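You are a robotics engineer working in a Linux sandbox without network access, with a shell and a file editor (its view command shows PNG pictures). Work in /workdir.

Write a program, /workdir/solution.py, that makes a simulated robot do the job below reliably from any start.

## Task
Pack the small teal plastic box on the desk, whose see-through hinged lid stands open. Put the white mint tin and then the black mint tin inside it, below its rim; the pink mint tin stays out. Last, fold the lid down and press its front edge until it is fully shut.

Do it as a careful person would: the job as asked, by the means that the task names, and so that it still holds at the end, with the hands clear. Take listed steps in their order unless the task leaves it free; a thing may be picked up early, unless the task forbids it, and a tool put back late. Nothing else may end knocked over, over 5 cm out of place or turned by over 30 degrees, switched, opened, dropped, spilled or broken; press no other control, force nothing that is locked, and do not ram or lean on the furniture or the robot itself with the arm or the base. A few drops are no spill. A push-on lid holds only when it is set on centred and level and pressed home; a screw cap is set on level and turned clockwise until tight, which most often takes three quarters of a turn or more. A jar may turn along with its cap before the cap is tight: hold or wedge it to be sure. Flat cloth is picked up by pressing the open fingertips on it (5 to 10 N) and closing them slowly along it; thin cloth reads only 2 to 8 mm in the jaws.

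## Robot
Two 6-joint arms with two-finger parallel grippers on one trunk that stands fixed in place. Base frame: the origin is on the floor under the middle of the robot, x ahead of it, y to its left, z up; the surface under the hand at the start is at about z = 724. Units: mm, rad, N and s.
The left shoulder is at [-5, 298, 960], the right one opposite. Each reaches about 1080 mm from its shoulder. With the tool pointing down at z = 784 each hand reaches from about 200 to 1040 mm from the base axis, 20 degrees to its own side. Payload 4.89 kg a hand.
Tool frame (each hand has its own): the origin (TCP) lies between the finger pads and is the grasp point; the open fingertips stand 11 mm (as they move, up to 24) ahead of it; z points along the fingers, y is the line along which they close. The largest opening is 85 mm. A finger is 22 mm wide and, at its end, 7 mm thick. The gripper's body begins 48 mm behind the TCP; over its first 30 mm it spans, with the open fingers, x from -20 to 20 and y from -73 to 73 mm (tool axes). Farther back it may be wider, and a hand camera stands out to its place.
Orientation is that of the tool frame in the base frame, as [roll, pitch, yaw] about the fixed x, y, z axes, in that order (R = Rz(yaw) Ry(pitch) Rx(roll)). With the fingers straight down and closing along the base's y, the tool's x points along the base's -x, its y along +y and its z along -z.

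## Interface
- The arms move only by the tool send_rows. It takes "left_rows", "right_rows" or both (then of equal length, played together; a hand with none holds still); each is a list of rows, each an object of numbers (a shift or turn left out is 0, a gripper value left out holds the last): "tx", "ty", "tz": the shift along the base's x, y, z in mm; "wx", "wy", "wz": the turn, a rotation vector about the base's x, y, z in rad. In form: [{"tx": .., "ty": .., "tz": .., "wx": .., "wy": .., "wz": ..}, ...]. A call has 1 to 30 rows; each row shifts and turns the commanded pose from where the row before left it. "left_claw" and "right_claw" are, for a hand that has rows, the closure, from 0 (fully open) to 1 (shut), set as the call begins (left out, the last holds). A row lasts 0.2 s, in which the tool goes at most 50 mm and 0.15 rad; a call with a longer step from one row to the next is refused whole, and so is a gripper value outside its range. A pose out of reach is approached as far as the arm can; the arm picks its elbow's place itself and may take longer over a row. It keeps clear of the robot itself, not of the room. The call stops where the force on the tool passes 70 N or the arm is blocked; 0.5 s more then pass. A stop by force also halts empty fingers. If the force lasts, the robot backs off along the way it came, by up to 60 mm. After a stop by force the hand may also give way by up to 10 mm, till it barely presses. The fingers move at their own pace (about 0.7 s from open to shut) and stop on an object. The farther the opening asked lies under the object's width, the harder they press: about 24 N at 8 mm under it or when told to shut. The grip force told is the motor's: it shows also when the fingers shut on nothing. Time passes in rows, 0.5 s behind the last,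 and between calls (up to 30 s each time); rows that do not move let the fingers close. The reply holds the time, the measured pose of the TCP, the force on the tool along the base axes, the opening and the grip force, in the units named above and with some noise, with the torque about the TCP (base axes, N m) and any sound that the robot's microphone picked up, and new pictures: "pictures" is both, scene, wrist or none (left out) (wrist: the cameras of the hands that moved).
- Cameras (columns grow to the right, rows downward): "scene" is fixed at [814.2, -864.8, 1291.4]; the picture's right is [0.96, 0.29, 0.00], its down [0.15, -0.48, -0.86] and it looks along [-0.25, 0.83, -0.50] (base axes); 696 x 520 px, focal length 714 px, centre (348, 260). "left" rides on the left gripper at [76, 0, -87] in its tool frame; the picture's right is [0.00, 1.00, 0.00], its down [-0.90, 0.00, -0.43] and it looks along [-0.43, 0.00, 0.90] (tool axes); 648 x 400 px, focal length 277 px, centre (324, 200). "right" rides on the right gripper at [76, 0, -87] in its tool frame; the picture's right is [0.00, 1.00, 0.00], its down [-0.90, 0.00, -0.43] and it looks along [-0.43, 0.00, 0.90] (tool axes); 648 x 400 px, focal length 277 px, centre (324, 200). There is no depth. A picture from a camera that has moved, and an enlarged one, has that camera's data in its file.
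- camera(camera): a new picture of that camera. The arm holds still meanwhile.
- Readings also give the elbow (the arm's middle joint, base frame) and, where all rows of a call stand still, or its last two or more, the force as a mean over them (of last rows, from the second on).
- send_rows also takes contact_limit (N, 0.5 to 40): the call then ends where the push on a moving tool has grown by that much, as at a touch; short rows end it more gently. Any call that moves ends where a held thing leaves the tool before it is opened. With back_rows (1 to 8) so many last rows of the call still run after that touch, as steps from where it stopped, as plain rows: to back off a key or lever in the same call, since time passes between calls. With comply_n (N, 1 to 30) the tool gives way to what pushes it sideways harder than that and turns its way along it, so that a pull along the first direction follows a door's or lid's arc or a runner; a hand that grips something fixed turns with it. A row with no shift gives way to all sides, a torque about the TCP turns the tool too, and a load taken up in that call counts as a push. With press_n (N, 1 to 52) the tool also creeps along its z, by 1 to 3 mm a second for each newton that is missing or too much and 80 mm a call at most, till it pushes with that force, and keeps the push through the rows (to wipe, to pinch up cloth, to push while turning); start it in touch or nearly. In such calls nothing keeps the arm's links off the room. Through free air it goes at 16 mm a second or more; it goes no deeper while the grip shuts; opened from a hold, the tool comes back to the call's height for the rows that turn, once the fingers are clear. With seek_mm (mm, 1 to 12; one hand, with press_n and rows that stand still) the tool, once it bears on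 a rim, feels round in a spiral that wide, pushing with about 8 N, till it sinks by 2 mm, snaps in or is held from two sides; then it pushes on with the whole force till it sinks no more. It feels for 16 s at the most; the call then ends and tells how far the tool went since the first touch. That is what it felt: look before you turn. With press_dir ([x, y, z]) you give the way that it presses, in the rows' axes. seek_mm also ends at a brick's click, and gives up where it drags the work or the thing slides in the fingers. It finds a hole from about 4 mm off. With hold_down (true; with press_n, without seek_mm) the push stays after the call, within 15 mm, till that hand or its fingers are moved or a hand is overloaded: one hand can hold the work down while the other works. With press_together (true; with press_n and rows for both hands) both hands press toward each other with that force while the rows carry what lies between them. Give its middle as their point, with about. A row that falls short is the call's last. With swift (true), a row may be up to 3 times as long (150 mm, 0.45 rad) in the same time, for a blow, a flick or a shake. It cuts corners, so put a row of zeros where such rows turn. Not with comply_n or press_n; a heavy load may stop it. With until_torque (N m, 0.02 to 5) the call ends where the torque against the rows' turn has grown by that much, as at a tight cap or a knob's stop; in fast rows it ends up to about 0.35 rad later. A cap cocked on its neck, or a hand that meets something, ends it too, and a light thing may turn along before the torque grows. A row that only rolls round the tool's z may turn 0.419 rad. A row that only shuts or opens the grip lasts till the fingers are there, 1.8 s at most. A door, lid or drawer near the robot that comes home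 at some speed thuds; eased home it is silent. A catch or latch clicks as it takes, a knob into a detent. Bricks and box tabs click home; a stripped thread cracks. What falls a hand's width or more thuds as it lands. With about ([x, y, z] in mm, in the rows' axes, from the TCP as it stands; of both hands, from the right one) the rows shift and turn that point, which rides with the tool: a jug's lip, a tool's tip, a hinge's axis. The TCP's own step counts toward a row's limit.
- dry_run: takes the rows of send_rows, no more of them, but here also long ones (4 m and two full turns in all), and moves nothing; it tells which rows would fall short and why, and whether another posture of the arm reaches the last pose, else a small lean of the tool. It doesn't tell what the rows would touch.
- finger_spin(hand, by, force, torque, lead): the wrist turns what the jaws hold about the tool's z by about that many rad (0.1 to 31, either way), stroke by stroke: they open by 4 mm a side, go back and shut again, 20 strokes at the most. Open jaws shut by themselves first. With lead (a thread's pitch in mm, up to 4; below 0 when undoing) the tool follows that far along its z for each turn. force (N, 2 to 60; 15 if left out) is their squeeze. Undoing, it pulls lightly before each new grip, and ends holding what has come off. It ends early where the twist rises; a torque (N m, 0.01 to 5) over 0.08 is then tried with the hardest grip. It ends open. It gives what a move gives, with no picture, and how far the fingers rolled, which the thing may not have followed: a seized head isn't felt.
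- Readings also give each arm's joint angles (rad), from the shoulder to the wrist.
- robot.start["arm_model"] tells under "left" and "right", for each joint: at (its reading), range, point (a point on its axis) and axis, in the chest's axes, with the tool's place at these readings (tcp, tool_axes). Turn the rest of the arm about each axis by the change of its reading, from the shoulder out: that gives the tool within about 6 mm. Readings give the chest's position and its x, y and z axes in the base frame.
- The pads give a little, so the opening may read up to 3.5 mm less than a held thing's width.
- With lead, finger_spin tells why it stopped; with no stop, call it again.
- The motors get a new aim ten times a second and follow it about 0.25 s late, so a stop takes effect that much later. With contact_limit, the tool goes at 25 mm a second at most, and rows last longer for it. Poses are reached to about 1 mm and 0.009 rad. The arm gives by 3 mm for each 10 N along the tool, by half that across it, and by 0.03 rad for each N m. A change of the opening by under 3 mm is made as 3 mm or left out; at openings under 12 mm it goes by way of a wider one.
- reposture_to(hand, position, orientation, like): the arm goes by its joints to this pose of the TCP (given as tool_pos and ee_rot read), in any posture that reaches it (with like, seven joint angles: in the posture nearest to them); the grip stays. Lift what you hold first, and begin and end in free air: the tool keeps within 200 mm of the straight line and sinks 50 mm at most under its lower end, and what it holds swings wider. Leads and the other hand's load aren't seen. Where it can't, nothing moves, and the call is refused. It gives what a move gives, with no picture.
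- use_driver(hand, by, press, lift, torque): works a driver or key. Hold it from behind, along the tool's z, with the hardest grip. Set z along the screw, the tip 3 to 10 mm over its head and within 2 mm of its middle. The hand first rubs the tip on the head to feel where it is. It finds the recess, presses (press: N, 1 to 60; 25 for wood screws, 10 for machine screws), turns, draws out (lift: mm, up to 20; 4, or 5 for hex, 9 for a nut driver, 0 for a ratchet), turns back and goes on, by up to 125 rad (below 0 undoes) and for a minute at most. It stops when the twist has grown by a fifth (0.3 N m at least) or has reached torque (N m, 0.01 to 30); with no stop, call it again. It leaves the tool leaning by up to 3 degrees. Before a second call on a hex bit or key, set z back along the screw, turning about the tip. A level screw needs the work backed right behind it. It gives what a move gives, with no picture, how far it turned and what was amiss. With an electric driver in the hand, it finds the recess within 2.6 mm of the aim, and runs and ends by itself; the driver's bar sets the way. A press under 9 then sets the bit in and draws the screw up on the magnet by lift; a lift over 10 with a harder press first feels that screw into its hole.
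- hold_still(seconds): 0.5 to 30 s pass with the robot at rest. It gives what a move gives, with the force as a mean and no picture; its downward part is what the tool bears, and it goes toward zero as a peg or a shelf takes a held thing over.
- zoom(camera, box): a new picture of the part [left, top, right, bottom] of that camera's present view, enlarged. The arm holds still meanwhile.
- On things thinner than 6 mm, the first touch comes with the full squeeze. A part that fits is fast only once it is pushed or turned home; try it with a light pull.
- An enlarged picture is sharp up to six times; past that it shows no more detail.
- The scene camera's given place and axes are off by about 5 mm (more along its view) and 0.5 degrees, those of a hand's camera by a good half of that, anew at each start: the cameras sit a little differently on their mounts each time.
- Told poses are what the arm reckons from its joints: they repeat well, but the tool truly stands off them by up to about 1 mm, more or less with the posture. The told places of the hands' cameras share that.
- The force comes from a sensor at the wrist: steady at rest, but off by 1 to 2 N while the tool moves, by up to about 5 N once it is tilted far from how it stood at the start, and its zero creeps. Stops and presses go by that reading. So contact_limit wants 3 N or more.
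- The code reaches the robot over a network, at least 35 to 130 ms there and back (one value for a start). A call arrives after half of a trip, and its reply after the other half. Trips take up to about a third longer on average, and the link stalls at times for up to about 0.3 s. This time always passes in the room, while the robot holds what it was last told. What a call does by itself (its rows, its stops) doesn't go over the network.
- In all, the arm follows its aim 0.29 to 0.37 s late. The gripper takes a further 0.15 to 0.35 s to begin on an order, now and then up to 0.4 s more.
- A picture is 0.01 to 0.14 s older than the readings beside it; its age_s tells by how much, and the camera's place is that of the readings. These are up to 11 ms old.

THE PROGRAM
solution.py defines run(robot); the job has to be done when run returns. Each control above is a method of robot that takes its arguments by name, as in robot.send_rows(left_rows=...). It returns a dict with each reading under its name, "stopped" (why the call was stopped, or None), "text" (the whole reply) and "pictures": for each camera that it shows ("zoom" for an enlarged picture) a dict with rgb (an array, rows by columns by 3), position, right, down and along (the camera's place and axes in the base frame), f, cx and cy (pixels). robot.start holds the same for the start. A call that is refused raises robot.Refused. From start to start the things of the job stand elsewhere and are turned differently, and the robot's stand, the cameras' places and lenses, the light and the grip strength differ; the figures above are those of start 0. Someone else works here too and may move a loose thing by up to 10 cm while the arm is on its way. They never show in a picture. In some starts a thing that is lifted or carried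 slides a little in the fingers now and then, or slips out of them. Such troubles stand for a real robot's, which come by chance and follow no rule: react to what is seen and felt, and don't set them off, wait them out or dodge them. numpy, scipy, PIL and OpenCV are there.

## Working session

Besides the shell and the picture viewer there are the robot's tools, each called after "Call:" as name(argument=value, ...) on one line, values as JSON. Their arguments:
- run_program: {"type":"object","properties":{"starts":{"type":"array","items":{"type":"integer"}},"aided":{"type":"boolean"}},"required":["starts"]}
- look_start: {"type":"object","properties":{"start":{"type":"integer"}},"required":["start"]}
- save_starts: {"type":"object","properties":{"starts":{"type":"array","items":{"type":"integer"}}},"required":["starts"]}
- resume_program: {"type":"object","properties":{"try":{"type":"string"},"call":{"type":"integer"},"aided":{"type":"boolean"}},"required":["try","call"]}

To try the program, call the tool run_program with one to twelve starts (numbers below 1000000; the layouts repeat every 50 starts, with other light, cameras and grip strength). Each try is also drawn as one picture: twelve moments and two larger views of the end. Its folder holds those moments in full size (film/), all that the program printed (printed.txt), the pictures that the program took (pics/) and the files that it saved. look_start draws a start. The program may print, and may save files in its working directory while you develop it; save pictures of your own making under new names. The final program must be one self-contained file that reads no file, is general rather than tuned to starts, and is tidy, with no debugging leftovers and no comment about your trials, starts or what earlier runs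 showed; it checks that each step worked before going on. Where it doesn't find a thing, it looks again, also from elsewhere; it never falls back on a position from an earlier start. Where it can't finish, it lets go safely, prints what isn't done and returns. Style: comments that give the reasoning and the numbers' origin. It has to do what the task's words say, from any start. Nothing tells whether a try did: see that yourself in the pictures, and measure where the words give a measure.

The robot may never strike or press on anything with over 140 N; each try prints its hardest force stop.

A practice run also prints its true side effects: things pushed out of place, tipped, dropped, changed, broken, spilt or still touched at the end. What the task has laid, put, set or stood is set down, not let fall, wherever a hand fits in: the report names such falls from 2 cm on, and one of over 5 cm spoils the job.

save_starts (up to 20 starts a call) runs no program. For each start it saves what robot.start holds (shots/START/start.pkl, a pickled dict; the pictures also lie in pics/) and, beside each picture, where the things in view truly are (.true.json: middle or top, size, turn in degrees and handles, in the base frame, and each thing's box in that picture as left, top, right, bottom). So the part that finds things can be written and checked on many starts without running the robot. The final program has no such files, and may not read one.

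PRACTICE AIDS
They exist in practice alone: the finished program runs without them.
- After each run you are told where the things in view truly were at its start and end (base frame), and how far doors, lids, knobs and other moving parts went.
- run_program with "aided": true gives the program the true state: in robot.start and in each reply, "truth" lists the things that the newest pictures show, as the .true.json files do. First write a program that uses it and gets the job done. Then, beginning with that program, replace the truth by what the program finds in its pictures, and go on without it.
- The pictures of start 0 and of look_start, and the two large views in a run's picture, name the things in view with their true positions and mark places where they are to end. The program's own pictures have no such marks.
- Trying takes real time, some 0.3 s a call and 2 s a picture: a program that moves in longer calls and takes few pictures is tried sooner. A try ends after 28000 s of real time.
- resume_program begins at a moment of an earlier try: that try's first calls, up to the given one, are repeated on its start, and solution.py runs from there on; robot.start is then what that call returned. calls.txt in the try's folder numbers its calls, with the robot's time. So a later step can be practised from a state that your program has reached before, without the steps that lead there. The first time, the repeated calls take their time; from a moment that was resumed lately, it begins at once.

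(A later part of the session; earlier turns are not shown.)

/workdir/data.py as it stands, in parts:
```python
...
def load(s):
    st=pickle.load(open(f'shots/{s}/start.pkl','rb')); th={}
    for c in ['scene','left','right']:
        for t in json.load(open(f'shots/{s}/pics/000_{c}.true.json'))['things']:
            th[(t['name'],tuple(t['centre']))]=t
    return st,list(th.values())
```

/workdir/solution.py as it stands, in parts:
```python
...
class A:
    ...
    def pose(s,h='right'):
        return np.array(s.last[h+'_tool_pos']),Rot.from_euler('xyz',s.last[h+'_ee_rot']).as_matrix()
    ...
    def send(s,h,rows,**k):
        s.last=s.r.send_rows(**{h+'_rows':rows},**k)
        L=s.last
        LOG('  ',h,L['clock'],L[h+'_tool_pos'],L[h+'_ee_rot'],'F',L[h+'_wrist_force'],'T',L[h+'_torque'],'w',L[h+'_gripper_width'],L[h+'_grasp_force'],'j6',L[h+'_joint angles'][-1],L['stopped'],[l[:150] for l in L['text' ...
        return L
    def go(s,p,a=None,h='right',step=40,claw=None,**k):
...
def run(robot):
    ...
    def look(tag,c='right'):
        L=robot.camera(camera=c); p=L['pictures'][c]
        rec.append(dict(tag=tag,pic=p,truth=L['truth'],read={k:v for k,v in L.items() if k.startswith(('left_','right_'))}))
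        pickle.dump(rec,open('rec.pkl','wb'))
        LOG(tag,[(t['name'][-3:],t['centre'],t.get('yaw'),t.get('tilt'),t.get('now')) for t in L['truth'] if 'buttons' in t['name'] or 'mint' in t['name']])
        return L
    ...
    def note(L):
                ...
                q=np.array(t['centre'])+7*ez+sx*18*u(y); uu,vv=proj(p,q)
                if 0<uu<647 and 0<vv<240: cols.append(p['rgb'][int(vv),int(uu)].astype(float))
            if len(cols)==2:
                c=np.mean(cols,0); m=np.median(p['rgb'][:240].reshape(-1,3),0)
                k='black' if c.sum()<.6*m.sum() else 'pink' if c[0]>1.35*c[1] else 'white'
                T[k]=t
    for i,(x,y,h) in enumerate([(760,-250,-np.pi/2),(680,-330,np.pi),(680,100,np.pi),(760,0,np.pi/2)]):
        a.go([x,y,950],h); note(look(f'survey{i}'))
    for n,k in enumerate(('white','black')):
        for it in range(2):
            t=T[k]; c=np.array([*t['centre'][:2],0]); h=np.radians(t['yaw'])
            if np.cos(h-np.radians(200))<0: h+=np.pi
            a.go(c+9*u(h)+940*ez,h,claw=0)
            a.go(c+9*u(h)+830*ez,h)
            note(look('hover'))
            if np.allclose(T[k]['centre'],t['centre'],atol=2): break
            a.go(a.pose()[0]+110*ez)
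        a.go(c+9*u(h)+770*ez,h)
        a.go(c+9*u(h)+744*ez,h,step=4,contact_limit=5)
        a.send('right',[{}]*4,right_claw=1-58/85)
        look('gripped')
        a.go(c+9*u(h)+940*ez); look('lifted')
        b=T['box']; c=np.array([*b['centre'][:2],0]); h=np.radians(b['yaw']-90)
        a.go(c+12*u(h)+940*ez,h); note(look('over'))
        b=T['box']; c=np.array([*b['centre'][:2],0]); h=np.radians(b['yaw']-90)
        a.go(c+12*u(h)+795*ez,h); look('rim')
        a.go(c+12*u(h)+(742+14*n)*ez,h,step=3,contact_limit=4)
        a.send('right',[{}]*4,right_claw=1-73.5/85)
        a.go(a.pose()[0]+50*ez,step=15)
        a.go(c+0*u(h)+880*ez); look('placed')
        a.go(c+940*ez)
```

Call:
run_program(starts=[2,5,9,17,21,24], aided=true)

```text
start 2: the program ran to its end; ended at 63 s after 47 calls; force stops 0; side effects: none; picture: runs/006_start2/film.png
truly, at the start (base frame, mm): mint tin middle [757.0, 1.0, 732.0], turned 50.0 degrees; buttons box middle [626.0, -240.0, 745.0], turned -92.0 degrees; mint tin middle [645.0, -29.0, 732.0], turned -29.0 degrees; buttons box lid middle [671.0, -241.0, 808.0], turned to 100.0 degrees (shut 0.0, open 110.0); bottle cap middle [760.0, -400.0, 876.0], turned 180.0 degrees; drinking bottle middle [760.0, -400.0, 806.0], turned 180.0 degrees; cup lid middle [660.0, 320.0, 894.0], turned 180.0 degrees; hair clip jaw middle [751.0, -580.0, 732.0], turned to -0.0 degrees (shut 0.0, open 30.0); portable speaker volume dial middle [890.0, -468.0, 796.0], turned to 0.0 degrees (shut 0.0, open 180.0); hair clip middle [750.0, -580.0, 728.0], turned 180.0 degrees; takeaway cup middle [660.0, 320.0, 805.0], turned 180.0 degrees; portable speaker middle [930.0, -465.0, 754.0], turned -175.0 degrees;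 mint tin middle [820.0, 100.0, 732.0], turned -160.0 degrees; portable speaker power button middle [990.0, -460.0, 786.0], slid to -0.0 (shut 0.0, open 2.0); small card box middle [770.0, 350.0, 767.0], turned -150.0 degrees; desk lamp head middle [949.0, 335.0, 1045.0], turned to 48.0 degrees (shut 0.0, open 60.0)
truly, at the end (base frame, mm): mint tin middle [623.0, -240.0, 736.0], turned -2.0 degrees; buttons box middle [626.0, -240.0, 745.0], turned -92.0 degrees; mint tin middle [690.0, 60.0, 732.0], turned -28.0 degrees; buttons box lid middle [671.0, -241.0, 808.0], turned to 100.0 degrees (shut 0.0, open 110.0); bottle cap middle [760.0, -400.0, 876.0], turned 180.0 degrees; drinking bottle middle [760.0, -400.0, 806.0], turned 180.0 degrees; cup lid middle [660.0, 320.0, 894.0], turned 180.0 degrees; computer mouse middle [930.0, -200.0, 746.0], turned -160.0 degrees; takeaway cup middle [660.0, 320.0, 805.0], turned 180.0 degrees; portable speaker volume dial middle [890.0, -468.0, 796.0], turned to 0.0 degrees (shut 0.0, open 180.0); mouse mat middle [940.0, -230.0, 726.0], turned -176.0 degrees; hair clip jaw middle [751.0, -580.0, 732.0], turned to -0.0 degrees (shut 0.0, open 30.0); hair clip middle [750.0, -580.0, 728.0], turned 180.0 degrees; portable speaker middle [930.0, -465.0, 754.0], turned -175.0 degrees; mint tin middle [820.0, 100.0, 732.0], turned -160.0 degrees
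truly, parts that move: buttons box lid turns from 0 (shut) to 110 (open) degrees: 100 at the start, 100 to 100 on the way, 100 at the end; hair clip jaw turns from 0 (shut) to 30 (open) degrees: -0 at the start, -0 to -0 on the way, -0 at the end; portable speaker volume dial turns from 0 (shut) to 180 (open) degrees: 0 at the start, 0 to 0 on the way, 0 at the end; portable speaker power button slides from 0 (shut) to 2 (open) mm: -0 at the start, -0 to -0 on the way, -0 at the end; desk lamp head turns from 0 (shut) to 60 (open) degrees: 48 at the start, 48 to 48 on the way, 48 at the end; laptop lid turns from 0 (shut) to 115 (open) degrees: -0 at the start, -0 to -0 on the way, -0 at the end; desk lamp power button slides from 0 (shut) to 2 (open) mm: -0 at the start, -0 to -0 on the way, -0 at the end

start 5: the program ran to its end; ended at 77 s after 51 calls; force stops 0; side effects: none; picture: runs/006_start5/film.png
truly, at the start (base frame, mm): mint tin middle [615.0, -42.0, 732.0], turned -7.0 degrees; buttons box middle [648.0, -202.0, 745.0], turned -106.0 degrees; mint tin middle [748.0, -46.0, 732.0], turned -103.0 degrees; buttons box lid middle [691.0, -215.0, 808.0], turned to 100.0 degrees (shut 0.0, open 110.0); bottle cap middle [760.0, -450.0, 876.0], turned 180.0 degrees; cup lid middle [660.0, 270.0, 894.0], turned 180.0 degrees; drinking bottle middle [760.0, -450.0, 806.0], turned 180.0 degrees; takeaway cup middle [660.0, 270.0, 805.0], turned 180.0 degrees; portable speaker volume dial middle [890.0, -518.0, 796.0], turned to 0.0 degrees (shut 0.0, open 180.0); hair clip jaw middle [751.0, -630.0, 732.0], turned to -0.0 degrees (shut 0.0, open 30.0); hair clip middle [750.0, -630.0, 728.0], turned 180.0 degrees; small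 card box middle [770.0, 300.0, 767.0], turned -150.0 degrees; portable speaker middle [930.0, -515.0, 754.0], turned -175.0 degrees; computer mouse middle [930.0, -250.0, 746.0], turned -160.0 degrees; portable speaker power button middle [990.0, -510.0, 786.0], slid to -0.0 (shut 0.0, open 2.0); mint tin middle [820.0, 50.0, 732.0], turned -160.0 degrees
truly, at the end (base frame, mm): mint tin middle [189.0, 83.0, 53.0], turned -14.0 degrees; buttons box middle [648.0, -202.0, 745.0], turned -107.0 degrees; mint tin middle [737.0, -61.0, 732.0], turned -114.0 degrees; buttons box lid middle [691.0, -215.0, 808.0], turned to 100.0 degrees (shut 0.0, open 110.0); drinking bottle middle [760.0, -450.0, 806.0], turned 180.0 degrees; cup lid middle [660.0, 270.0, 894.0], turned 180.0 degrees; computer mouse middle [930.0, -250.0, 746.0], turned -160.0 degrees; mint tin middle [820.0, 50.0, 732.0], turned -160.0 degrees; mouse mat middle [940.0, -280.0, 726.0], turned -176.0 degrees; takeaway cup middle [660.0, 270.0, 805.0], turned 180.0 degrees; laptop lid middle [986.0, 10.0, 859.0], turned to -0.0 degrees (shut 0.0, open 115.0); laptop middle [987.0, 10.0, 848.0], turned -90.0 degrees; laptop stand middle [979.0, 10.0, 789.0], turned -90.0 degrees; portable speaker volume dial middle [890.0, -518.0, 796.0], turned to 0.0 degrees (shut 0.0, open 180.0)
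truly, parts that move: buttons box lid turns from 0 (shut) to 110 (open) degrees: 100 at the start, 100 to 100 on the way, 100 at the end; portable speaker volume dial turns from 0 (shut) to 180 (open) degrees: 0 at the start, 0 to 0 on the way, 0 at the end; hair clip jaw turns from 0 (shut) to 30 (open) degrees: -0 at the start, -0 to -0 on the way, -0 at the end; portable speaker power button slides from 0 (shut) to 2 (open) mm: -0 at the start, -0 to -0 on the way, -0 at the end; laptop lid turns from 0 (shut) to 115 (open) degrees: -0 at the start, -0 to -0 on the way, -0 at the end; desk lamp power button slides from 0 (shut) to 2 (open) mm: -0 at the start, -0 to -0 on the way, -0 at the end

start 9: the program ran to its end; ended at 72 s after 47 calls; force stops 0; side effects: none; picture: runs/006_start9/film.png
truly, at the start (base frame, mm): mint tin middle [626.0, 78.0, 732.0], turned 25.0 degrees; buttons box middle [709.0, -235.0, 745.0], turned 175.0 degrees; mint tin middle [671.0, -30.0, 732.0], turned -89.0 degrees; buttons box lid middle [705.0, -280.0, 808.0], turned to 100.0 degrees (shut 0.0, open 110.0); cup lid middle [660.0, 220.0, 894.0], turned 180.0 degrees; takeaway cup middle [660.0, 220.0, 805.0], turned 180.0 degrees; bottle cap middle [760.0, -500.0, 876.0], turned 180.0 degrees; drinking bottle middle [760.0, -500.0, 806.0], turned 180.0 degrees; small card box middle [770.0, 250.0, 767.0], turned -150.0 degrees; mint tin middle [820.0, 0.0, 732.0], turned -160.0 degrees
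truly, at the end (base frame, mm): mint tin middle [711.0, -231.0, 736.0], turned -96.0 degrees; buttons box middle [710.0, -235.0, 745.0], turned 175.0 degrees; mint tin middle [711.0, -235.0, 750.0], turned 85.0 degrees; buttons box lid middle [706.0, -280.0, 808.0], turned to 100.0 degrees (shut 0.0, open 110.0); computer mouse middle [930.0, -300.0, 746.0], turned -160.0 degrees; drinking bottle middle [760.0, -500.0, 806.0], turned 180.0 degrees; mouse mat middle [940.0, -330.0, 726.0], turned -176.0 degrees; mint tin middle [820.0, 0.0, 732.0], turned -160.0 degrees; laptop lid middle [985.0, -40.0, 859.0], turned to -0.0 degrees (shut 0.0, open 115.0); laptop middle [987.0, -40.0, 848.0], turned -90.0 degrees; laptop stand middle [979.0, -40.0, 789.0], turned -90.0 degrees; cup lid middle [660.0, 220.0, 894.0], turned 180.0 degrees; takeaway cup middle [660.0, 220.0, 805.0], turned 180.0 degrees; portable speaker middle [930.0, -565.0, 754.0], turned -175.0 degrees
truly, parts that move: buttons box lid turns from 0 (shut) to 110 (open) degrees: 100 at the start, 100 to 100 on the way, 100 at the end; laptop lid turns from 0 (shut) to 115 (open) degrees: -0 at the start, -0 to -0 on the way, -0 at the end; portable speaker power button slides from 0 (shut) to 2 (open) mm: -0 at the start, -0 to -0 on the way, -0 at the end; hair clip jaw turns from 0 (shut) to 30 (open) degrees: -0 at the start, -0 to -0 on the way, -0 at the end; desk lamp power button slides from 0 (shut) to 2 (open) mm: -0 at the start, -0 to -0 on the way, -0 at the end

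start 17: the program ran to its end; ended at 65 s after 47 calls; force stops 0; side effects: none; picture: runs/006_start17/film.png
truly, at the start (base frame, mm): mint tin middle [623.0, 74.0, 732.0], turned 98.0 degrees; buttons box middle [716.0, -268.0, 745.0], turned 17.0 degrees; mint tin middle [706.0, -42.0, 732.0], turned 99.0 degrees; buttons box lid middle [703.0, -225.0, 808.0], turned to 100.0 degrees (shut 0.0, open 110.0); cup lid middle [660.0, 270.0, 894.0], turned 180.0 degrees; bottle cap middle [760.0, -450.0, 876.0], turned 180.0 degrees; takeaway cup middle [660.0, 270.0, 805.0], turned 180.0 degrees; drinking bottle middle [760.0, -450.0, 806.0], turned 180.0 degrees; mint tin middle [820.0, 50.0, 732.0], turned -160.0 degrees; hair clip jaw middle [751.0, -630.0, 732.0], turned to -0.0 degrees (shut 0.0, open 30.0); hair clip middle [750.0, -630.0, 728.0], turned 180.0 degrees
truly, at the end (base frame, mm): mint tin middle [716.0, -269.0, 736.0], turned 107.0 degrees; buttons box middle [716.0, -268.0, 745.0], turned 16.0 degrees; mint tin middle [717.0, -271.0, 750.0], turned 106.0 degrees; buttons box lid middle [703.0, -225.0, 808.0], turned to 100.0 degrees (shut 0.0, open 110.0); bottle cap middle [760.0, -450.0, 876.0], turned 180.0 degrees; drinking bottle middle [760.0, -450.0, 806.0], turned 180.0 degrees; computer mouse middle [930.0, -250.0, 746.0], turned -160.0 degrees; mouse mat middle [940.0, -280.0, 726.0], turned -176.0 degrees; cup lid middle [660.0, 270.0, 894.0], turned 180.0 degrees; portable speaker middle [930.0, -515.0, 754.0], turned -175.0 degrees; takeaway cup middle [660.0, 270.0, 805.0], turned 180.0 degrees; mint tin middle [820.0, 50.0, 732.0], turned -160.0 degrees; laptop lid middle [986.0, 10.0, 859.0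], turned to -0.0 degrees (shut 0.0, open 115.0); laptop middle [987.0, 10.0, 848.0], turned -90.0 degrees; laptop stand middle [979.0, 10.0, 789.0], turned -90.0 degrees
truly, parts that move: buttons box lid turns from 0 (shut) to 110 (open) degrees: 100 at the start, 100 to 100 on the way, 100 at the end; hair clip jaw turns from 0 (shut) to 30 (open) degrees: -0 at the start, -0 to -0 on the way, -0 at the end; laptop lid turns from 0 (shut) to 115 (open) degrees: -0 at the start, -0 to -0 on the way, -0 at the end; portable speaker power button slides from 0 (shut) to 2 (open) mm: -0 at the start, -0 to -0 on the way, -0 at the end; desk lamp power button slides from 0 (shut) to 2 (open) mm: -0 at the start, -0 to -0 on the way, -0 at the end

start 21: the program ran to its end; ended at 64 s after 47 calls; force stops 0; side effects: none; picture: runs/006_start21/film.png
truly, at the start (base frame, mm): mint tin middle [664.0, 138.0, 732.0], turned -38.0 degrees; buttons box middle [714.0, -169.0, 745.0], turned -135.0 degrees; mint tin middle [635.0, 33.0, 732.0], turned 126.0 degrees; buttons box lid middle [746.0, -201.0, 808.0], turned to 100.0 degrees (shut 0.0, open 110.0); cup lid middle [660.0, 320.0, 894.0], turned 180.0 degrees; takeaway cup middle [660.0, 320.0, 805.0], turned 180.0 degrees; bottle cap middle [760.0, -400.0, 876.0], turned 180.0 degrees; small card box middle [770.0, 350.0, 767.0], turned -150.0 degrees; mint tin middle [820.0, 100.0, 732.0], turned -160.0 degrees; drinking bottle middle [760.0, -400.0, 806.0], turned 180.0 degrees; laptop lid middle [986.0, 60.0, 859.0], turned to -0.0 degrees (shut 0.0, open 115.0); laptop middle [987.0, 60.0, 848.0], turned -90.0 degrees; laptop stand middle [979.0, 60.0, 789.0], turned -90.0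 degrees; desk lamp power button middle [935.0, 335.0, 746.0], slid to -0.0 (shut 0.0, open 2.0)
truly, at the end (base frame, mm): mint tin middle [711.0, -167.0, 736.0], turned -45.0 degrees; buttons box middle [714.0, -169.0, 745.0], turned -135.0 degrees; mint tin middle [712.0, -167.0, 750.0], turned 135.0 degrees; buttons box lid middle [746.0, -201.0, 808.0], turned to 100.0 degrees (shut 0.0, open 110.0); bottle cap middle [760.0, -400.0, 876.0], turned 180.0 degrees; drinking bottle middle [760.0, -400.0, 806.0], turned 180.0 degrees; computer mouse middle [930.0, -200.0, 746.0], turned -160.0 degrees; cup lid middle [660.0, 320.0, 894.0], turned 180.0 degrees; mouse mat middle [940.0, -230.0, 726.0], turned -176.0 degrees; mint tin middle [820.0, 100.0, 732.0], turned -160.0 degrees; laptop lid middle [986.0, 60.0, 859.0], turned to -0.0 degrees (shut 0.0, open 115.0); takeaway cup middle [660.0, 320.0, 805.0], turned 180.0 degrees; laptop middle [987.0, 60.0, 848.0], turned -90.0 degrees; laptop stand middle [979.0, 60.0, 789.0], turned -90.0 degrees; portable speaker middle [930.0, -465.0, 754.0], turned -175.0 degrees
truly, parts that move: buttons box lid turns from 0 (shut) to 110 (open) degrees: 100 at the start, 100 to 100 on the way, 100 at the end; laptop lid turns from 0 (shut) to 115 (open) degrees: -0 at the start, -0 to -0 on the way, -0 at the end; desk lamp power button slides from 0 (shut) to 2 (open) mm: -0 at the start, -0 to -0 on the way, -0 at the end; portable speaker volume dial turns from 0 (shut) to 180 (open) degrees: 0 at the start, 0 to 0 on the way, 0 at the end; portable speaker power button slides from 0 (shut) to 2 (open) mm: -0 at the start, -0 to -0 on the way, -0 at the end; hair clip jaw turns from 0 (shut) to 30 (open) degrees: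 -0 at the start, -0 to -0 on the way, -0 at the end

start 24: the program ran to its end; ended at 74 s after 47 calls; force stops 0; side effects: none; picture: runs/006_start24/film.png
truly, at the start (base frame, mm): mint tin middle [655.0, 126.0, 732.0], turned -127.0 degrees; buttons box middle [734.0, -254.0, 745.0], turned 145.0 degrees; mint tin middle [675.0, -52.0, 732.0], turned -163.0 degrees; buttons box lid middle [708.0, -291.0, 808.0], turned to 100.0 degrees (shut 0.0, open 110.0); bottle cap middle [760.0, -450.0, 876.0], turned 180.0 degrees; cup lid middle [660.0, 270.0, 894.0], turned 180.0 degrees; drinking bottle middle [760.0, -450.0, 806.0], turned 180.0 degrees; takeaway cup middle [660.0, 270.0, 805.0], turned 180.0 degrees; portable speaker volume dial middle [890.0, -519.0, 796.0], turned to 0.0 degrees (shut 0.0, open 180.0); hair clip jaw middle [750.0, -630.0, 732.0], turned to -0.0 degrees (shut 0.0, open 30.0); small card box middle [770.0, 300.0, 767.0], turned -150.0 degrees; mint tin middle [820.0, 50.0, 732.0], turned -160.0 degrees; desk lamp head middle [950.0, 285.0, 1045.0], turned to 48.0 degrees (shut 0.0, open 60.0); portable speaker middle [930.0, -515.0, 754.0], turned -175.0 degrees
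truly, at the end (base frame, mm): mint tin middle [735.0, -251.0, 736.0], turned 55.0 degrees; buttons box middle [734.0, -254.0, 745.0], turned 145.0 degrees; mint tin middle [736.0, -251.0, 750.0], turned 55.0 degrees; buttons box lid middle [708.0, -291.0, 808.0], turned to 100.0 degrees (shut 0.0, open 110.0); bottle cap middle [760.0, -450.0, 876.0], turned 180.0 degrees; drinking bottle middle [760.0, -450.0, 806.0], turned 180.0 degrees; computer mouse middle [930.0, -250.0, 746.0], turned -160.0 degrees; mouse mat middle [940.0, -280.0, 726.0], turned -176.0 degrees; portable speaker volume dial middle [890.0, -519.0, 796.0], turned to 0.0 degrees (shut 0.0, open 180.0); cup lid middle [660.0, 270.0, 894.0], turned 180.0 degrees; laptop lid middle [986.0, 10.0, 859.0], turned to -0.0 degrees (shut 0.0, open 115.0); portable speaker middle [930.0, -515.0, 754.0], turned -175.0 degrees; laptop middle [987.0, 10.0, 848.0], turned -90.0 degrees; mint tin middle [820.0, 50.0, 732.0], turned -160.0 degrees; laptop stand middle [979.0, 10.0, 789.0], turned -90.0 degrees; takeaway cup middle [660.0, 270.0, 805.0], turned 180.0 degrees
truly, parts that move: buttons box lid turns from 0 (shut) to 110 (open) degrees: 100 at the start, 100 to 100 on the way, 100 at the end; portable speaker volume dial turns from 0 (shut) to 180 (open) degrees: 0 at the start, 0 to 0 on the way, 0 at the end; hair clip jaw turns from 0 (shut) to 30 (open) degrees: -0 at the start, -0 to -0 on the way, -0 at the end; desk lamp head turns from 0 (shut) to 60 (open) degrees: 48 at the start, 48 to 48 on the way, 48 at the end; laptop lid turns from 0 (shut) to 115 (open) degrees: -0 at the start, -0 to -0 on the way, -0 at the end; portable speaker power button slides from 0 (shut) to 2 (open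) mm: -0 at the start, -0 to -0 on the way, -0 at the end; desk lamp power button slides from 0 (shut) to 2 (open) mm: -0 at the start, -0 to -0 on the way, -0 at the end
```

```bash
cd /workdir/runs; f(){ sed -e 's/ T \[[^]]*\]//' -e 's/None//g' -e 's/j6 [-0-9.]* //' -e 's/\[-\?3\.1[0-9]*, [-0-9.]*, /[/' -e 's/\.0\b//g' -e 's/the force on the tool changed.*/TOUCH/' $1 | cut -c1-220; }; f 006_start5/log.txt | sed -n '10,70p'; echo; f 006_start2/log.txt | sed -n '28,38p'; for s in 9 17 21 24; do echo $s; f 006_start$s/log.txt | grep -E '^(gripped|lifted|over|rim)' | cut -c1-130; done
```

```text
   right 20.3 [746.6, -55, 939.5] [-1.798] F [1, 0.2, 0] w 85.2 0.2  []
   right 21.8 [746.4, -55, 830.2] [-1.798] F [0.7, 0.3, -0.9] w 85.2 0  []
hover [('tin', [615, -42, 732], -7, 0, ), ('box', [648, -202, 745], -106, 0, ), ('tin', [748, -46, 732], -103, 0, ), ('lid', [691, -215, 808], , , 100), ('tin', [820, 50, 732], -160, 0, )]
   right 23.3 [745.6, -55.6, 940.5] [-1.798] F [0.8, -0.5, -0.3] w 85.2 0.1  []
   right 26.5 [606.3, -40.9, 940.4] [3.025] F [1.1, 0.3, -0.4] w 85.2 0  []
   right 27.9 [605.8, -41, 830.3] [3.018] F [0.7, 0.5, -0.3] w 85.2 0  []
hover [('tin', [615, -42, 732], -7, 0, ), ('box', [648, -202, 745], -106, 0, ), ('tin', [748, -46, 732], -103, 0, ), ('lid', [691, -215, 808], , , 100), ('tin', [820, 50, 732], -160, 0, )]
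   right 29.2 [606.1, -40.8, 769.7] [3.018] F [1, 0.4, 0.2] w 85.2 0.1  []
   right 31.5 [606.5, -40.9, 744.2] [3.018] F [1.4, -1, -0.8] w 85.2 0.1  []
   right 33.5 [606.5, -41, 744.3] [3.018] F [-0.2, -0.9, 0.4] w 70 23.5  []
gripped [('tin', [615, -42, 732], -7, 0, ), ('box', [648, -202, 745], -106, 0, ), ('tin', [748, -46, 732], -103, 0, ), ('lid', [691, -215, 808], , , 100), ('tin', [820, 50, 732], -160, 0, )]
   right 35.4 [605.8, -40.8, 939.1] [3.018] F [1.1, 0, -1.1] w 58.4 0 stopped in row 5 (right hand): the held thing left the tool; the commanded pose is now the measured one ['heard: thud', 'stopped in row 5 (right hand)
lifted [('tin', [173, 8, 107], -105, 70, ), ('box', [648, -202, 745], -106, 0, ), ('tin', [748, -46, 732], -103, 0, ), ('lid', [691, -215, 808], , , 100), ('tin', [820, 50, 732], -160, 0, )]
   right 37.5 [636.4, -199.1, 940.2] [2.863] F [0.1, 0.4, -0.6] w 58 0.1  []
over [('tin', [189, 83, 53], -14, 0, ), ('box', [648, -202, 745], -106, 0, ), ('tin', [748, -46, 732], -103, 0, ), ('lid', [691, -215, 808], , , 100), ('tin', [820, 50, 732], -160, 0, )]
   right 39.3 [636.5, -197.9, 795.2] [2.864] F [1, 0.1, -0.3] w 58 0.2  []
rim [('tin', [189, 83, 53], -14, 0, ), ('box', [648, -202, 745], -106, 0, ), ('tin', [748, -46, 732], -103, 0, ), ('lid', [691, -215, 808], , , 100), ('tin', [820, 50, 732], -160, 0, )]
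   right 43.6 [636.9, -198.2, 748.3] [2.864] F [1.2, -0.5, 1] w 58.4 0 stopped in row 18 (right hand): TOUCH
   right 45.6 [636.9, -198.3, 748.4] [2.857] F [1, -0.6, -0.2] w 73.2 0  []
   right 47.4 [636.3, -198.4, 798.1] [2.857] F [1.1, -0.1, -1.4] w 73.2 0.1  []
   right 48.8 [647.7, -202.2, 880] [2.857] F [1.1, -0.1, -0.6] w 73.2 0.1  []
placed [('tin', [189, 83, 53], -14, 0, ), ('box', [648, -202, 745], -107, 0, ), ('tin', [748, -46, 732], -103, 0, ), ('lid', [691, -215, 808], , , 100), ('tin', [820, 50, 732], -160, 0, )]
   right 50.1 [648.3, -202, 940.1] [2.857] F [0.9, -0.4, -0.7] w 73.2 0  []
   right 53.4 [745.7, -54.1, 940.3] [-1.794] F [1.3, -0.6, -0.8] w 85.2 0.1  []
   right 55 [745.8, -54.4, 829.5] [-1.803] F [0.4, -1.5, 0.1] w 85.2 0.1  []
hover [('tin', [189, 83, 53], -14, 0, ), ('box', [648, -202, 745], -107, 0, ), ('tin', [748, -46, 732], -103, 0, ), ('lid', [691, -215, 808], , , 100), ('tin', [820, 50, 732], -160, 0, )]
   right 56.3 [745.7, -55.1, 769.8] [-1.794] F [1, -0.4, 0.7] w 85.2 0.1  []
   right 58.5 [745.9, -55.2, 744] [-1.794] F [0.8, -0.4, 0.2] w 85.2 0.1  []
   right 60.7 [745.8, -55.2, 744.2] [-1.794] F [1.1, -0.4, 0.5] w 70 23.9  []
gripped [('tin', [189, 83, 53], -14, 0, ), ('box', [648, -202, 745], -107, 0, ), ('tin', [748, -46, 732], -103, 0, ), ('lid', [691, -215, 808], , , 100), ('tin', [820, 50, 732], -160, 0, )]
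   right 62.7 [746.1, -55, 940.7] [-1.794] F [0.6, -0.2, -1.5] w 70 23.7  []
lifted [('tin', [189, 83, 53], -14, 0, ), ('box', [648, -202, 745], -107, 0, ), ('tin', [748, -46, 928], -103, 0, ), ('lid', [691, -215, 808], , , 100), ('tin', [820, 50, 732], -160, 0, )]
   right 64.2 [714.2, -96.8, 940.2] [-2.28] F [0.9, -0.3, -0.1] w 58.4 0 stopped in row 4 (right hand): the held thing left the tool; the commanded pose is now the measured one ['heard: thud', 'stopped in row 4 (right ha
over [('tin', [189, 83, 53], -14, 0, ), ('box', [648, -202, 745], -107, 0, ), ('tin', [737, -61, 732], -114, 0, ), ('lid', [691, -215, 808], , , 100), ('tin', [820, 50, 732], -160, 0, )]
   right 66.8 [637, -198.9, 794.2] [2.843] F [0.4, -0.8, -0.1] w 58.4 0  []
rim [('tin', [189, 83, 53], -14, 0, ), ('box', [648, -202, 745], -107, 0, ), ('tin', [737, -61, 732], -114, 0, ), ('lid', [691, -215, 808], , , 100), ('tin', [820, 50, 732], -160, 0, )]
   right 70.3 [636.3, -198.4, 756.8] [2.845] F [1.1, 0.3, 0.2] w 58.4 0.2  []
   right 72.4 [636.3, -198.5, 756.8] [2.845] F [0.9, 0, 0.1] w 74.4 0  []
   right 74 [636.4, -198.4, 806.5] [2.845] F [0.7, -0.3, -0.6] w 74.4 0.1  []
   right 75.2 [648, -202.1, 880.1] [2.845] F [1, -0.4, -1.5] w 74.4 0  []
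placed [('tin', [189, 83, 53], -14, 0, ), ('box', [648, -202, 745], -107, 0, ), ('tin', [737, -61, 732], -114, 0, ), ('lid', [691, -215, 808], , , 100), ('tin', [820, 50, 732], -160, 0, )]
   right 76.6 [647.6, -202, 939.9] [2.845] F [1, -1, -0.8] w 74.4 0.2  []

   right 40.4 [626.4, -239.3, 940] [3.11] F [-0.2, -0.5, -0.1] w 74 0.1  []
   right 42.4 [636.7, -24.4, 939.8] [2.63] F [-0.2, -0.3, 0] w 85.2 0  []
   right 43.8 [637.6, -25.5, 829.3] [2.641] F [0.1, -0.1, 0.4] w 85.2 0.1  []
hover [('tin', [623, -240, 736], -2, 0, ), ('box', [626, -240, 745], -92, 0, ), ('tin', [645, -29, 732], -29, 0, ), ('lid', [671, -241, 808], , , 100), ('tin', [820, 100, 732], -160, 0, )]
   right 44.9 [636.8, -24.5, 771] [2.63] F [0, -0.2, 0.6] w 85.2 0  []
   right 47 [637.1, -24.4, 743.8] [2.639] F [-0.1, -0.3, 0.8] w 85.2 0  []
   right 49.1 [637, -24.1, 744.6] [2.641] F [0.5, 0.5, 3.1] w 58.5 1.1  []
gripped [('tin', [623, -240, 736], -2, 0, ), ('box', [626, -240, 745], -92, 0, ), ('tin', [690, 60, 732], -28, 0, ), ('lid', [671, -241, 808], , , 100), ('tin', [820, 100, 732], -160, 0, )]
   right 51 [636.5, -24.4, 939.4] [2.639] F [-0.1, 0.2, 0] w 58 0.1  []
lifted [('tin', [623, -240, 736], -2, 0, ), ('box', [626, -240, 745], -92, 0, ), ('tin', [690, 60, 732], -28, 0, ), ('lid', [671, -241, 808], , , 100), ('tin', [820, 100, 732], -160, 0, )]
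   right 52.9 [614.6, -240.5, 939] [3.105] F [0, 0.1, 0.2] w 58 0  []
9
gripped [('tin', [626, 78, 732], 25, 0, ), ('box', [709, -235, 745], 175, 0, ), ('tin', [671, -30, 732], -89, 0, ), ('lid', [705, 
lifted [('tin', [626, 78, 929], 25, 0, ), ('box', [709, -235, 745], 175, 0, ), ('tin', [671, -30, 732], -89, 0, ), ('lid', [705, -
over [('tin', [710, -233, 928], -95, 0, ), ('box', [709, -235, 745], 175, 0, ), ('tin', [671, -30, 732], -89, 0, ), ('lid', [705, 
rim [('tin', [710, -232, 783], -95, 0, ), ('box', [709, -235, 745], 175, 0, ), ('tin', [671, -30, 732], -89, 0, ), ('lid', [705, -
gripped [('tin', [711, -231, 736], -96, 0, ), ('box', [710, -235, 745], 175, 0, ), ('tin', [671, -30, 732], -89, 0, ), ('lid', [70
lifted [('tin', [711, -231, 736], -96, 0, ), ('box', [710, -235, 745], 175, 0, ), ('tin', [671, -30, 918], -89, 11, ), ('lid', [70
over [('tin', [711, -231, 736], -96, 0, ), ('box', [710, -235, 745], 175, 0, ), ('tin', [710, -232, 919], 85, 11, ), ('lid', [706,
rim [('tin', [711, -231, 736], -96, 0, ), ('box', [710, -235, 745], 175, 0, ), ('tin', [710, -233, 773], 85, 11, ), ('lid', [706, 
17
gripped [('tin', [622, 74, 732], 98, 0, ), ('box', [716, -268, 745], 17, 0, ), ('tin', [706, -42, 732], 99, 0, ), ('lid', [703, -2
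lifted [('tin', [623, 75, 927], 98, 0, ), ('box', [716, -268, 745], 17, 0, ), ('tin', [706, -42, 732], 99, 0, ), ('lid', [703, -22
over [('tin', [716, -270, 926], 107, 3, ), ('box', [716, -268, 745], 17, 0, ), ('tin', [706, -42, 732], 99, 0, ), ('lid', [703, -2
rim [('tin', [717, -270, 779], 107, 8, ), ('box', [716, -268, 745], 17, 0, ), ('tin', [706, -42, 732], 99, 0, ), ('lid', [703, -22
gripped [('tin', [716, -269, 736], 107, 0, ), ('box', [716, -268, 745], 16, 0, ), ('tin', [705, -42, 732], 99, 0, ), ('lid', [703,
lifted [('tin', [716, -269, 736], 107, 0, ), ('box', [716, -268, 745], 16, 0, ), ('tin', [705, -42, 927], 99, 0, ), ('lid', [703, 
over [('tin', [716, -269, 736], 107, 0, ), ('box', [716, -268, 745], 16, 0, ), ('tin', [717, -271, 927], 105, 0, ), ('lid', [703, 
rim [('tin', [716, -269, 736], 107, 0, ), ('box', [716, -268, 745], 16, 0, ), ('tin', [717, -272, 782], 106, 0, ), ('lid', [703, -
21
gripped [('tin', [664, 138, 732], -38, 0, ), ('box', [714, -169, 745], -135, 0, ), ('tin', [635, 33, 732], 126, 0, ), ('lid', [746
lifted [('tin', [664, 138, 928], -38, 0, ), ('box', [714, -169, 745], -135, 0, ), ('tin', [635, 33, 732], 126, 0, ), ('lid', [746,
over [('tin', [711, -165, 927], -44, 0, ), ('box', [714, -169, 745], -135, 0, ), ('tin', [635, 33, 732], 126, 0, ), ('lid', [746, 
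rim [('tin', [712, -168, 780], -45, 4, ), ('box', [714, -169, 745], -135, 0, ), ('tin', [635, 33, 732], 126, 0, ), ('lid', [746, -
gripped [('tin', [711, -167, 736], -45, 0, ), ('box', [714, -169, 745], -135, 0, ), ('tin', [635, 33, 732], 126, 0, ), ('lid', [74
lifted [('tin', [711, -167, 736], -45, 0, ), ('box', [714, -169, 745], -135, 0, ), ('tin', [634, 32, 927], 126, 0, ), ('lid', [746
over [('tin', [711, -167, 736], -45, 0, ), ('box', [714, -169, 745], -135, 0, ), ('tin', [712, -166, 927], 135, 0, ), ('lid', [746
rim [('tin', [711, -167, 736], -45, 0, ), ('box', [714, -169, 745], -135, 0, ), ('tin', [711, -167, 781], 135, 4, ), ('lid', [746,
24
gripped [('tin', [655, 126, 732], -127, 0, ), ('box', [734, -254, 745], 145, 0, ), ('tin', [675, -52, 732], -163, 0, ), ('lid', [7
lifted [('tin', [654, 126, 928], -127, 0, ), ('box', [734, -254, 745], 145, 0, ), ('tin', [675, -52, 732], -163, 0, ), ('lid', [70
over [('tin', [737, -252, 927], 55, 3, ), ('box', [734, -254, 745], 145, 0, ), ('tin', [675, -52, 732], -163, 0, ), ('lid', [708, 
rim [('tin', [735, -251, 781], 55, 3, ), ('box', [734, -254, 745], 145, 0, ), ('tin', [675, -52, 732], -163, 0, ), ('lid', [708, -
gripped [('tin', [735, -251, 736], 55, 0, ), ('box', [734, -254, 745], 145, 0, ), ('tin', [675, -52, 732], -163, 0, ), ('lid', [70
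lifted [('tin', [735, -251, 736], 55, 0, ), ('box', [734, -254, 745], 145, 0, ), ('tin', [675, -52, 928], -163, 0, ), ('lid', [708
over [('tin', [735, -251, 736], 55, 0, ), ('box', [734, -254, 745], 145, 0, ), ('tin', [735, -251, 928], 55, 0, ), ('lid', [708, -
rim [('tin', [735, -251, 736], 55, 0, ), ('box', [734, -254, 745], 145, 0, ), ('tin', [735, -251, 782], 55, 2, ), ('lid', [708, -2
```

```bash
cd /workdir; python3 - <<'E'
s=open('solution.py').read()
i=s.index("    for n,k in enumerate(('white','black')):")
s=s[:i]+'''    for n,k in enumerate(('white','black')):
        for it in range(3):
            t=T[k]; c=np.array([*t['centre'][:2],0]); h=np.radians(t['yaw'])
            if np.cos(h-np.radians(200))<0: h+=np.pi
            a.go(c+940*ez,h,claw=0)
            a.go(c+770*ez,h)
            note(look('hover'))
            if np.allclose(T[k]['centre'],t['centre'],atol=2): break
            a.go(a.pose()[0]+150*ez); note(look('hover'))
        a.go(c+742*ez,h,step=4,contact_limit=5)
        a.send('right',[{}]*4,right_claw=1-58/85)
        look('gripped')
        a.go(c+790*ez,step=15); look('lifted')
        for m in range(6):
            if a.last['right_gripper_width']<62: break
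            a.go(c+790*ez+[50,(-1)**m*60,0],h+.3*(-1)**m,step=25); look('carry')
        if a.last['right_gripper_width']>62:
            a.go(c+790*ez,h); a.go(c+740*ez,h,step=4,contact_limit=4)
        a.send('right',[{}]*4,right_claw=0); look('down')
        a.go(a.pose()[0]+150*ez); look('down')
'''
open('solution.py','w').write(s)
E
```

```text
(no output)
```

Call:
run_program(starts=[5,9,17], aided=true)

```text
start 5: the program ran to its end; ended at 87 s after 66 calls; force stops 0; side effects: none; picture: runs/007_start5/film.png
truly, at the start (base frame, mm): mint tin middle [615.0, -42.0, 732.0], turned -7.0 degrees; buttons box middle [648.0, -202.0, 745.0], turned -106.0 degrees; mint tin middle [748.0, -46.0, 732.0], turned -103.0 degrees; buttons box lid middle [691.0, -215.0, 808.0], turned to 100.0 degrees (shut 0.0, open 110.0); bottle cap middle [760.0, -450.0, 876.0], turned 180.0 degrees; cup lid middle [660.0, 270.0, 894.0], turned 180.0 degrees; drinking bottle middle [760.0, -450.0, 806.0], turned 180.0 degrees; takeaway cup middle [660.0, 270.0, 805.0], turned 180.0 degrees; portable speaker volume dial middle [890.0, -518.0, 796.0], turned to 0.0 degrees (shut 0.0, open 180.0); hair clip jaw middle [751.0, -630.0, 732.0], turned to -0.0 degrees (shut 0.0, open 30.0); hair clip middle [750.0, -630.0, 728.0], turned 180.0 degrees; small card box middle [770.0, 300.0, 767.0], turned -150.0 degrees; portable speaker middle [930.0, -515.0, 754.0], turned -175.0 degrees; computer mouse middle [930.0, -250.0, 746.0], turned -160.0 degrees; portable speaker power button middle [990.0, -510.0, 786.0], slid to -0.0 (shut 0.0, open 2.0); mint tin middle [820.0, 50.0, 732.0], turned -160.0 degrees
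truly, at the end (base frame, mm): mint tin middle [616.0, -42.0, 732.0], turned -7.0 degrees; buttons box middle [648.0, -202.0, 745.0], turned -106.0 degrees; mint tin middle [747.0, -46.0, 732.0], turned -103.0 degrees; buttons box lid middle [691.0, -215.0, 808.0], turned to 100.0 degrees (shut 0.0, open 110.0); mint tin middle [820.0, 50.0, 732.0], turned -160.0 degrees; laptop lid middle [984.0, 4.0, 859.0], turned to -0.0 degrees (shut 0.0, open 115.0); laptop middle [986.0, 4.0, 848.0], turned -86.0 degrees; laptop stand middle [979.0, 3.0, 789.0], turned -86.0 degrees; computer mouse middle [930.0, -250.0, 746.0], turned -160.0 degrees; cup lid middle [660.0, 270.0, 894.0], turned 180.0 degrees; takeaway cup middle [660.0, 270.0, 805.0], turned 180.0 degrees; mouse mat middle [940.0, -280.0, 726.0], turned -176.0 degrees; small card box middle [770.0, 300.0, 767.0], turned -150.0 degrees; desk lamp power button middle [935.0, 285.0, 746.0], slid to -0.0 (shut 0.0, open 2.0); laptop cord middle [1069.0, 188.0, 769.0]; desk lamp middle [980.0, 285.0, 912.0], turned -90.0 degrees
truly, parts that move: buttons box lid turns from 0 (shut) to 110 (open) degrees: 100 at the start, 100 to 100 on the way, 100 at the end; portable speaker volume dial turns from 0 (shut) to 180 (open) degrees: 0 at the start, 0 to 0 on the way, 0 at the end; hair clip jaw turns from 0 (shut) to 30 (open) degrees: -0 at the start, -0 to -0 on the way, -0 at the end; portable speaker power button slides from 0 (shut) to 2 (open) mm: -0 at the start, -0 to -0 on the way, -0 at the end; laptop lid turns from 0 (shut) to 115 (open) degrees: -0 at the start, -0 to -0 on the way, -0 at the end; desk lamp power button slides from 0 (shut) to 2 (open) mm: -0 at the start, -0 to -0 on the way, -0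 at the end

start 9: the program ran to its end; ended at 64 s after 51 calls; force stops 0; side effects: none; picture: runs/007_start9/film.png
truly, at the start (base frame, mm): mint tin middle [626.0, 78.0, 732.0], turned 25.0 degrees; buttons box middle [709.0, -235.0, 745.0], turned 175.0 degrees; mint tin middle [671.0, -30.0, 732.0], turned -89.0 degrees; buttons box lid middle [705.0, -280.0, 808.0], turned to 100.0 degrees (shut 0.0, open 110.0); cup lid middle [660.0, 220.0, 894.0], turned 180.0 degrees; takeaway cup middle [660.0, 220.0, 805.0], turned 180.0 degrees; bottle cap middle [760.0, -500.0, 876.0], turned 180.0 degrees; drinking bottle middle [760.0, -500.0, 806.0], turned 180.0 degrees; small card box middle [770.0, 250.0, 767.0], turned -150.0 degrees; mint tin middle [820.0, 0.0, 732.0], turned -160.0 degrees
truly, at the end (base frame, mm): mint tin middle [678.0, 69.0, 732.0], turned 25.0 degrees; buttons box middle [709.0, -235.0, 745.0], turned 175.0 degrees; mint tin middle [671.0, -30.0, 732.0], turned -89.0 degrees; buttons box lid middle [705.0, -280.0, 808.0], turned to 100.0 degrees (shut 0.0, open 110.0); mint tin middle [820.0, 0.0, 732.0], turned -160.0 degrees; cup lid middle [660.0, 220.0, 894.0], turned -180.0 degrees; takeaway cup middle [660.0, 220.0, 805.0], turned -180.0 degrees; laptop lid middle [985.0, -40.0, 859.0], turned to -0.0 degrees (shut 0.0, open 115.0); laptop stand middle [979.0, -40.0, 789.0], turned -90.0 degrees; laptop middle [987.0, -40.0, 848.0], turned -90.0 degrees; small card box middle [770.0, 250.0, 767.0], turned -150.0 degrees; desk lamp power button middle [935.0, 235.0, 746.0], slid to -0.0 (shut 0.0, open 2.0); computer mouse middle [930.0, -300.0, 746.0], turned -160.0 degrees; desk lamp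 middle [980.0, 235.0, 912.0], turned -90.0 degrees; mouse mat middle [940.0, -330.0, 726.0], turned -176.0 degrees
truly, parts that move: buttons box lid turns from 0 (shut) to 110 (open) degrees: 100 at the start, 100 to 100 on the way, 100 at the end; laptop lid turns from 0 (shut) to 115 (open) degrees: -0 at the start, -0 to -0 on the way, -0 at the end; portable speaker power button slides from 0 (shut) to 2 (open) mm: -0 at the start, -0 to -0 on the way, -0 at the end; hair clip jaw turns from 0 (shut) to 30 (open) degrees: -0 at the start, -0 to -0 on the way, -0 at the end; desk lamp power button slides from 0 (shut) to 2 (open) mm: -0 at the start, -0 to -0 on the way, -0 at the end

start 17: the program ran to its end; ended at 58 s after 47 calls; force stops 0; side effects: none; picture: runs/007_start17/film.png
truly, at the start (base frame, mm): mint tin middle [623.0, 74.0, 732.0], turned 98.0 degrees; buttons box middle [716.0, -268.0, 745.0], turned 17.0 degrees; mint tin middle [706.0, -42.0, 732.0], turned 99.0 degrees; buttons box lid middle [703.0, -225.0, 808.0], turned to 100.0 degrees (shut 0.0, open 110.0); cup lid middle [660.0, 270.0, 894.0], turned 180.0 degrees; bottle cap middle [760.0, -450.0, 876.0], turned 180.0 degrees; takeaway cup middle [660.0, 270.0, 805.0], turned 180.0 degrees; drinking bottle middle [760.0, -450.0, 806.0], turned 180.0 degrees; mint tin middle [820.0, 50.0, 732.0], turned -160.0 degrees; hair clip jaw middle [751.0, -630.0, 732.0], turned to -0.0 degrees (shut 0.0, open 30.0); hair clip middle [750.0, -630.0, 728.0], turned 180.0 degrees
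truly, at the end (base frame, mm): mint tin middle [667.0, 133.0, 732.0], turned 97.0 degrees; buttons box middle [716.0, -268.0, 745.0], turned 17.0 degrees; mint tin middle [706.0, -42.0, 732.0], turned 99.0 degrees; buttons box lid middle [703.0, -225.0, 808.0], turned to 100.0 degrees (shut 0.0, open 110.0); mint tin middle [820.0, 50.0, 732.0], turned -160.0 degrees; laptop lid middle [986.0, 10.0, 859.0], turned to -0.0 degrees (shut 0.0, open 115.0); laptop middle [987.0, 10.0, 848.0], turned -90.0 degrees; laptop stand middle [979.0, 10.0, 789.0], turned -90.0 degrees; cup lid middle [660.0, 270.0, 894.0], turned 180.0 degrees; takeaway cup middle [660.0, 270.0, 805.0], turned 180.0 degrees; computer mouse middle [930.0, -250.0, 746.0], turned -160.0 degrees; small card box middle [770.0, 300.0, 767.0], turned -150.0 degrees; mouse mat middle [940.0, -280.0, 726.0], turned -176.0 degrees; bottle cap middle [760.0, -450.0, 876.0], turned 180.0 degrees; drinking bottle middle [760.0, -450.0, 806.0], turned 180.0 degrees; desk lamp power button middle [935.0, 285.0, 746.0], slid to -0.0 (shut 0.0, open 2.0)
truly, parts that move: buttons box lid turns from 0 (shut) to 110 (open) degrees: 100 at the start, 100 to 100 on the way, 100 at the end; hair clip jaw turns from 0 (shut) to 30 (open) degrees: -0 at the start, -0 to -0 on the way, -0 at the end; laptop lid turns from 0 (shut) to 115 (open) degrees: -0 at the start, -0 to -0 on the way, -0 at the end; portable speaker power button slides from 0 (shut) to 2 (open) mm: -0 at the start, -0 to -0 on the way, -0 at the end; desk lamp power button slides from 0 (shut) to 2 (open) mm: -0 at the start, -0 to -0 on the way, -0 at the end
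```

```bash
cd /workdir; cat > t2.py <<'E'
import pickle,sys,numpy as np
from scipy.spatial.transform import Rotation as Rot
for d in sys.argv[1:]:
    print(d)
    for r in pickle.load(open(d+'/rec.pkl','rb')):
        if r['tag'].startswith(('survey','hover')): continue
        p=np.array(r['read']['right_tool_pos']); R=Rot.from_euler('xyz',r['read']['right_ee_rot']).as_matrix()
        t=min((t for t in r['truth'] if t['name']=='mint tin'),key=lambda t:np.linalg.norm(p-t['centre']))
        print('  ',r['tag'],np.round(R.T@(t['centre']-p),1),'tilt',t['tilt'],'w',r['read']['right_gripper_width'],'z',p[2])
E
python3 t2.py runs/007_start*; grep -h "left the" runs/007_*/log.txt | cut -c1-200
```

```text
runs/007_start17
   right 30.2 [676.2, 30.7, 790.3] [3.14, 0.005, -2.939] F [0.1, 0.4, -0.5] T [-0.07, 0.02, -0.01] w 58.1 0.0 j6 0.253 stopped in row 5 (right hand): the held thing left the tool; the commanded pose iTraceback (most recent call last):
  File "/workdir/t2.py", line 7, in <module>
    p=np.array(r['read']['right_tool_pos']); R=Rot.from_euler('xyz',r['read']['right_ee_rot']).as_matrix()
               ~~~~~~~~~^^^^^^^^^^^^^^^^^^
KeyError: 'right_tool_pos'
```

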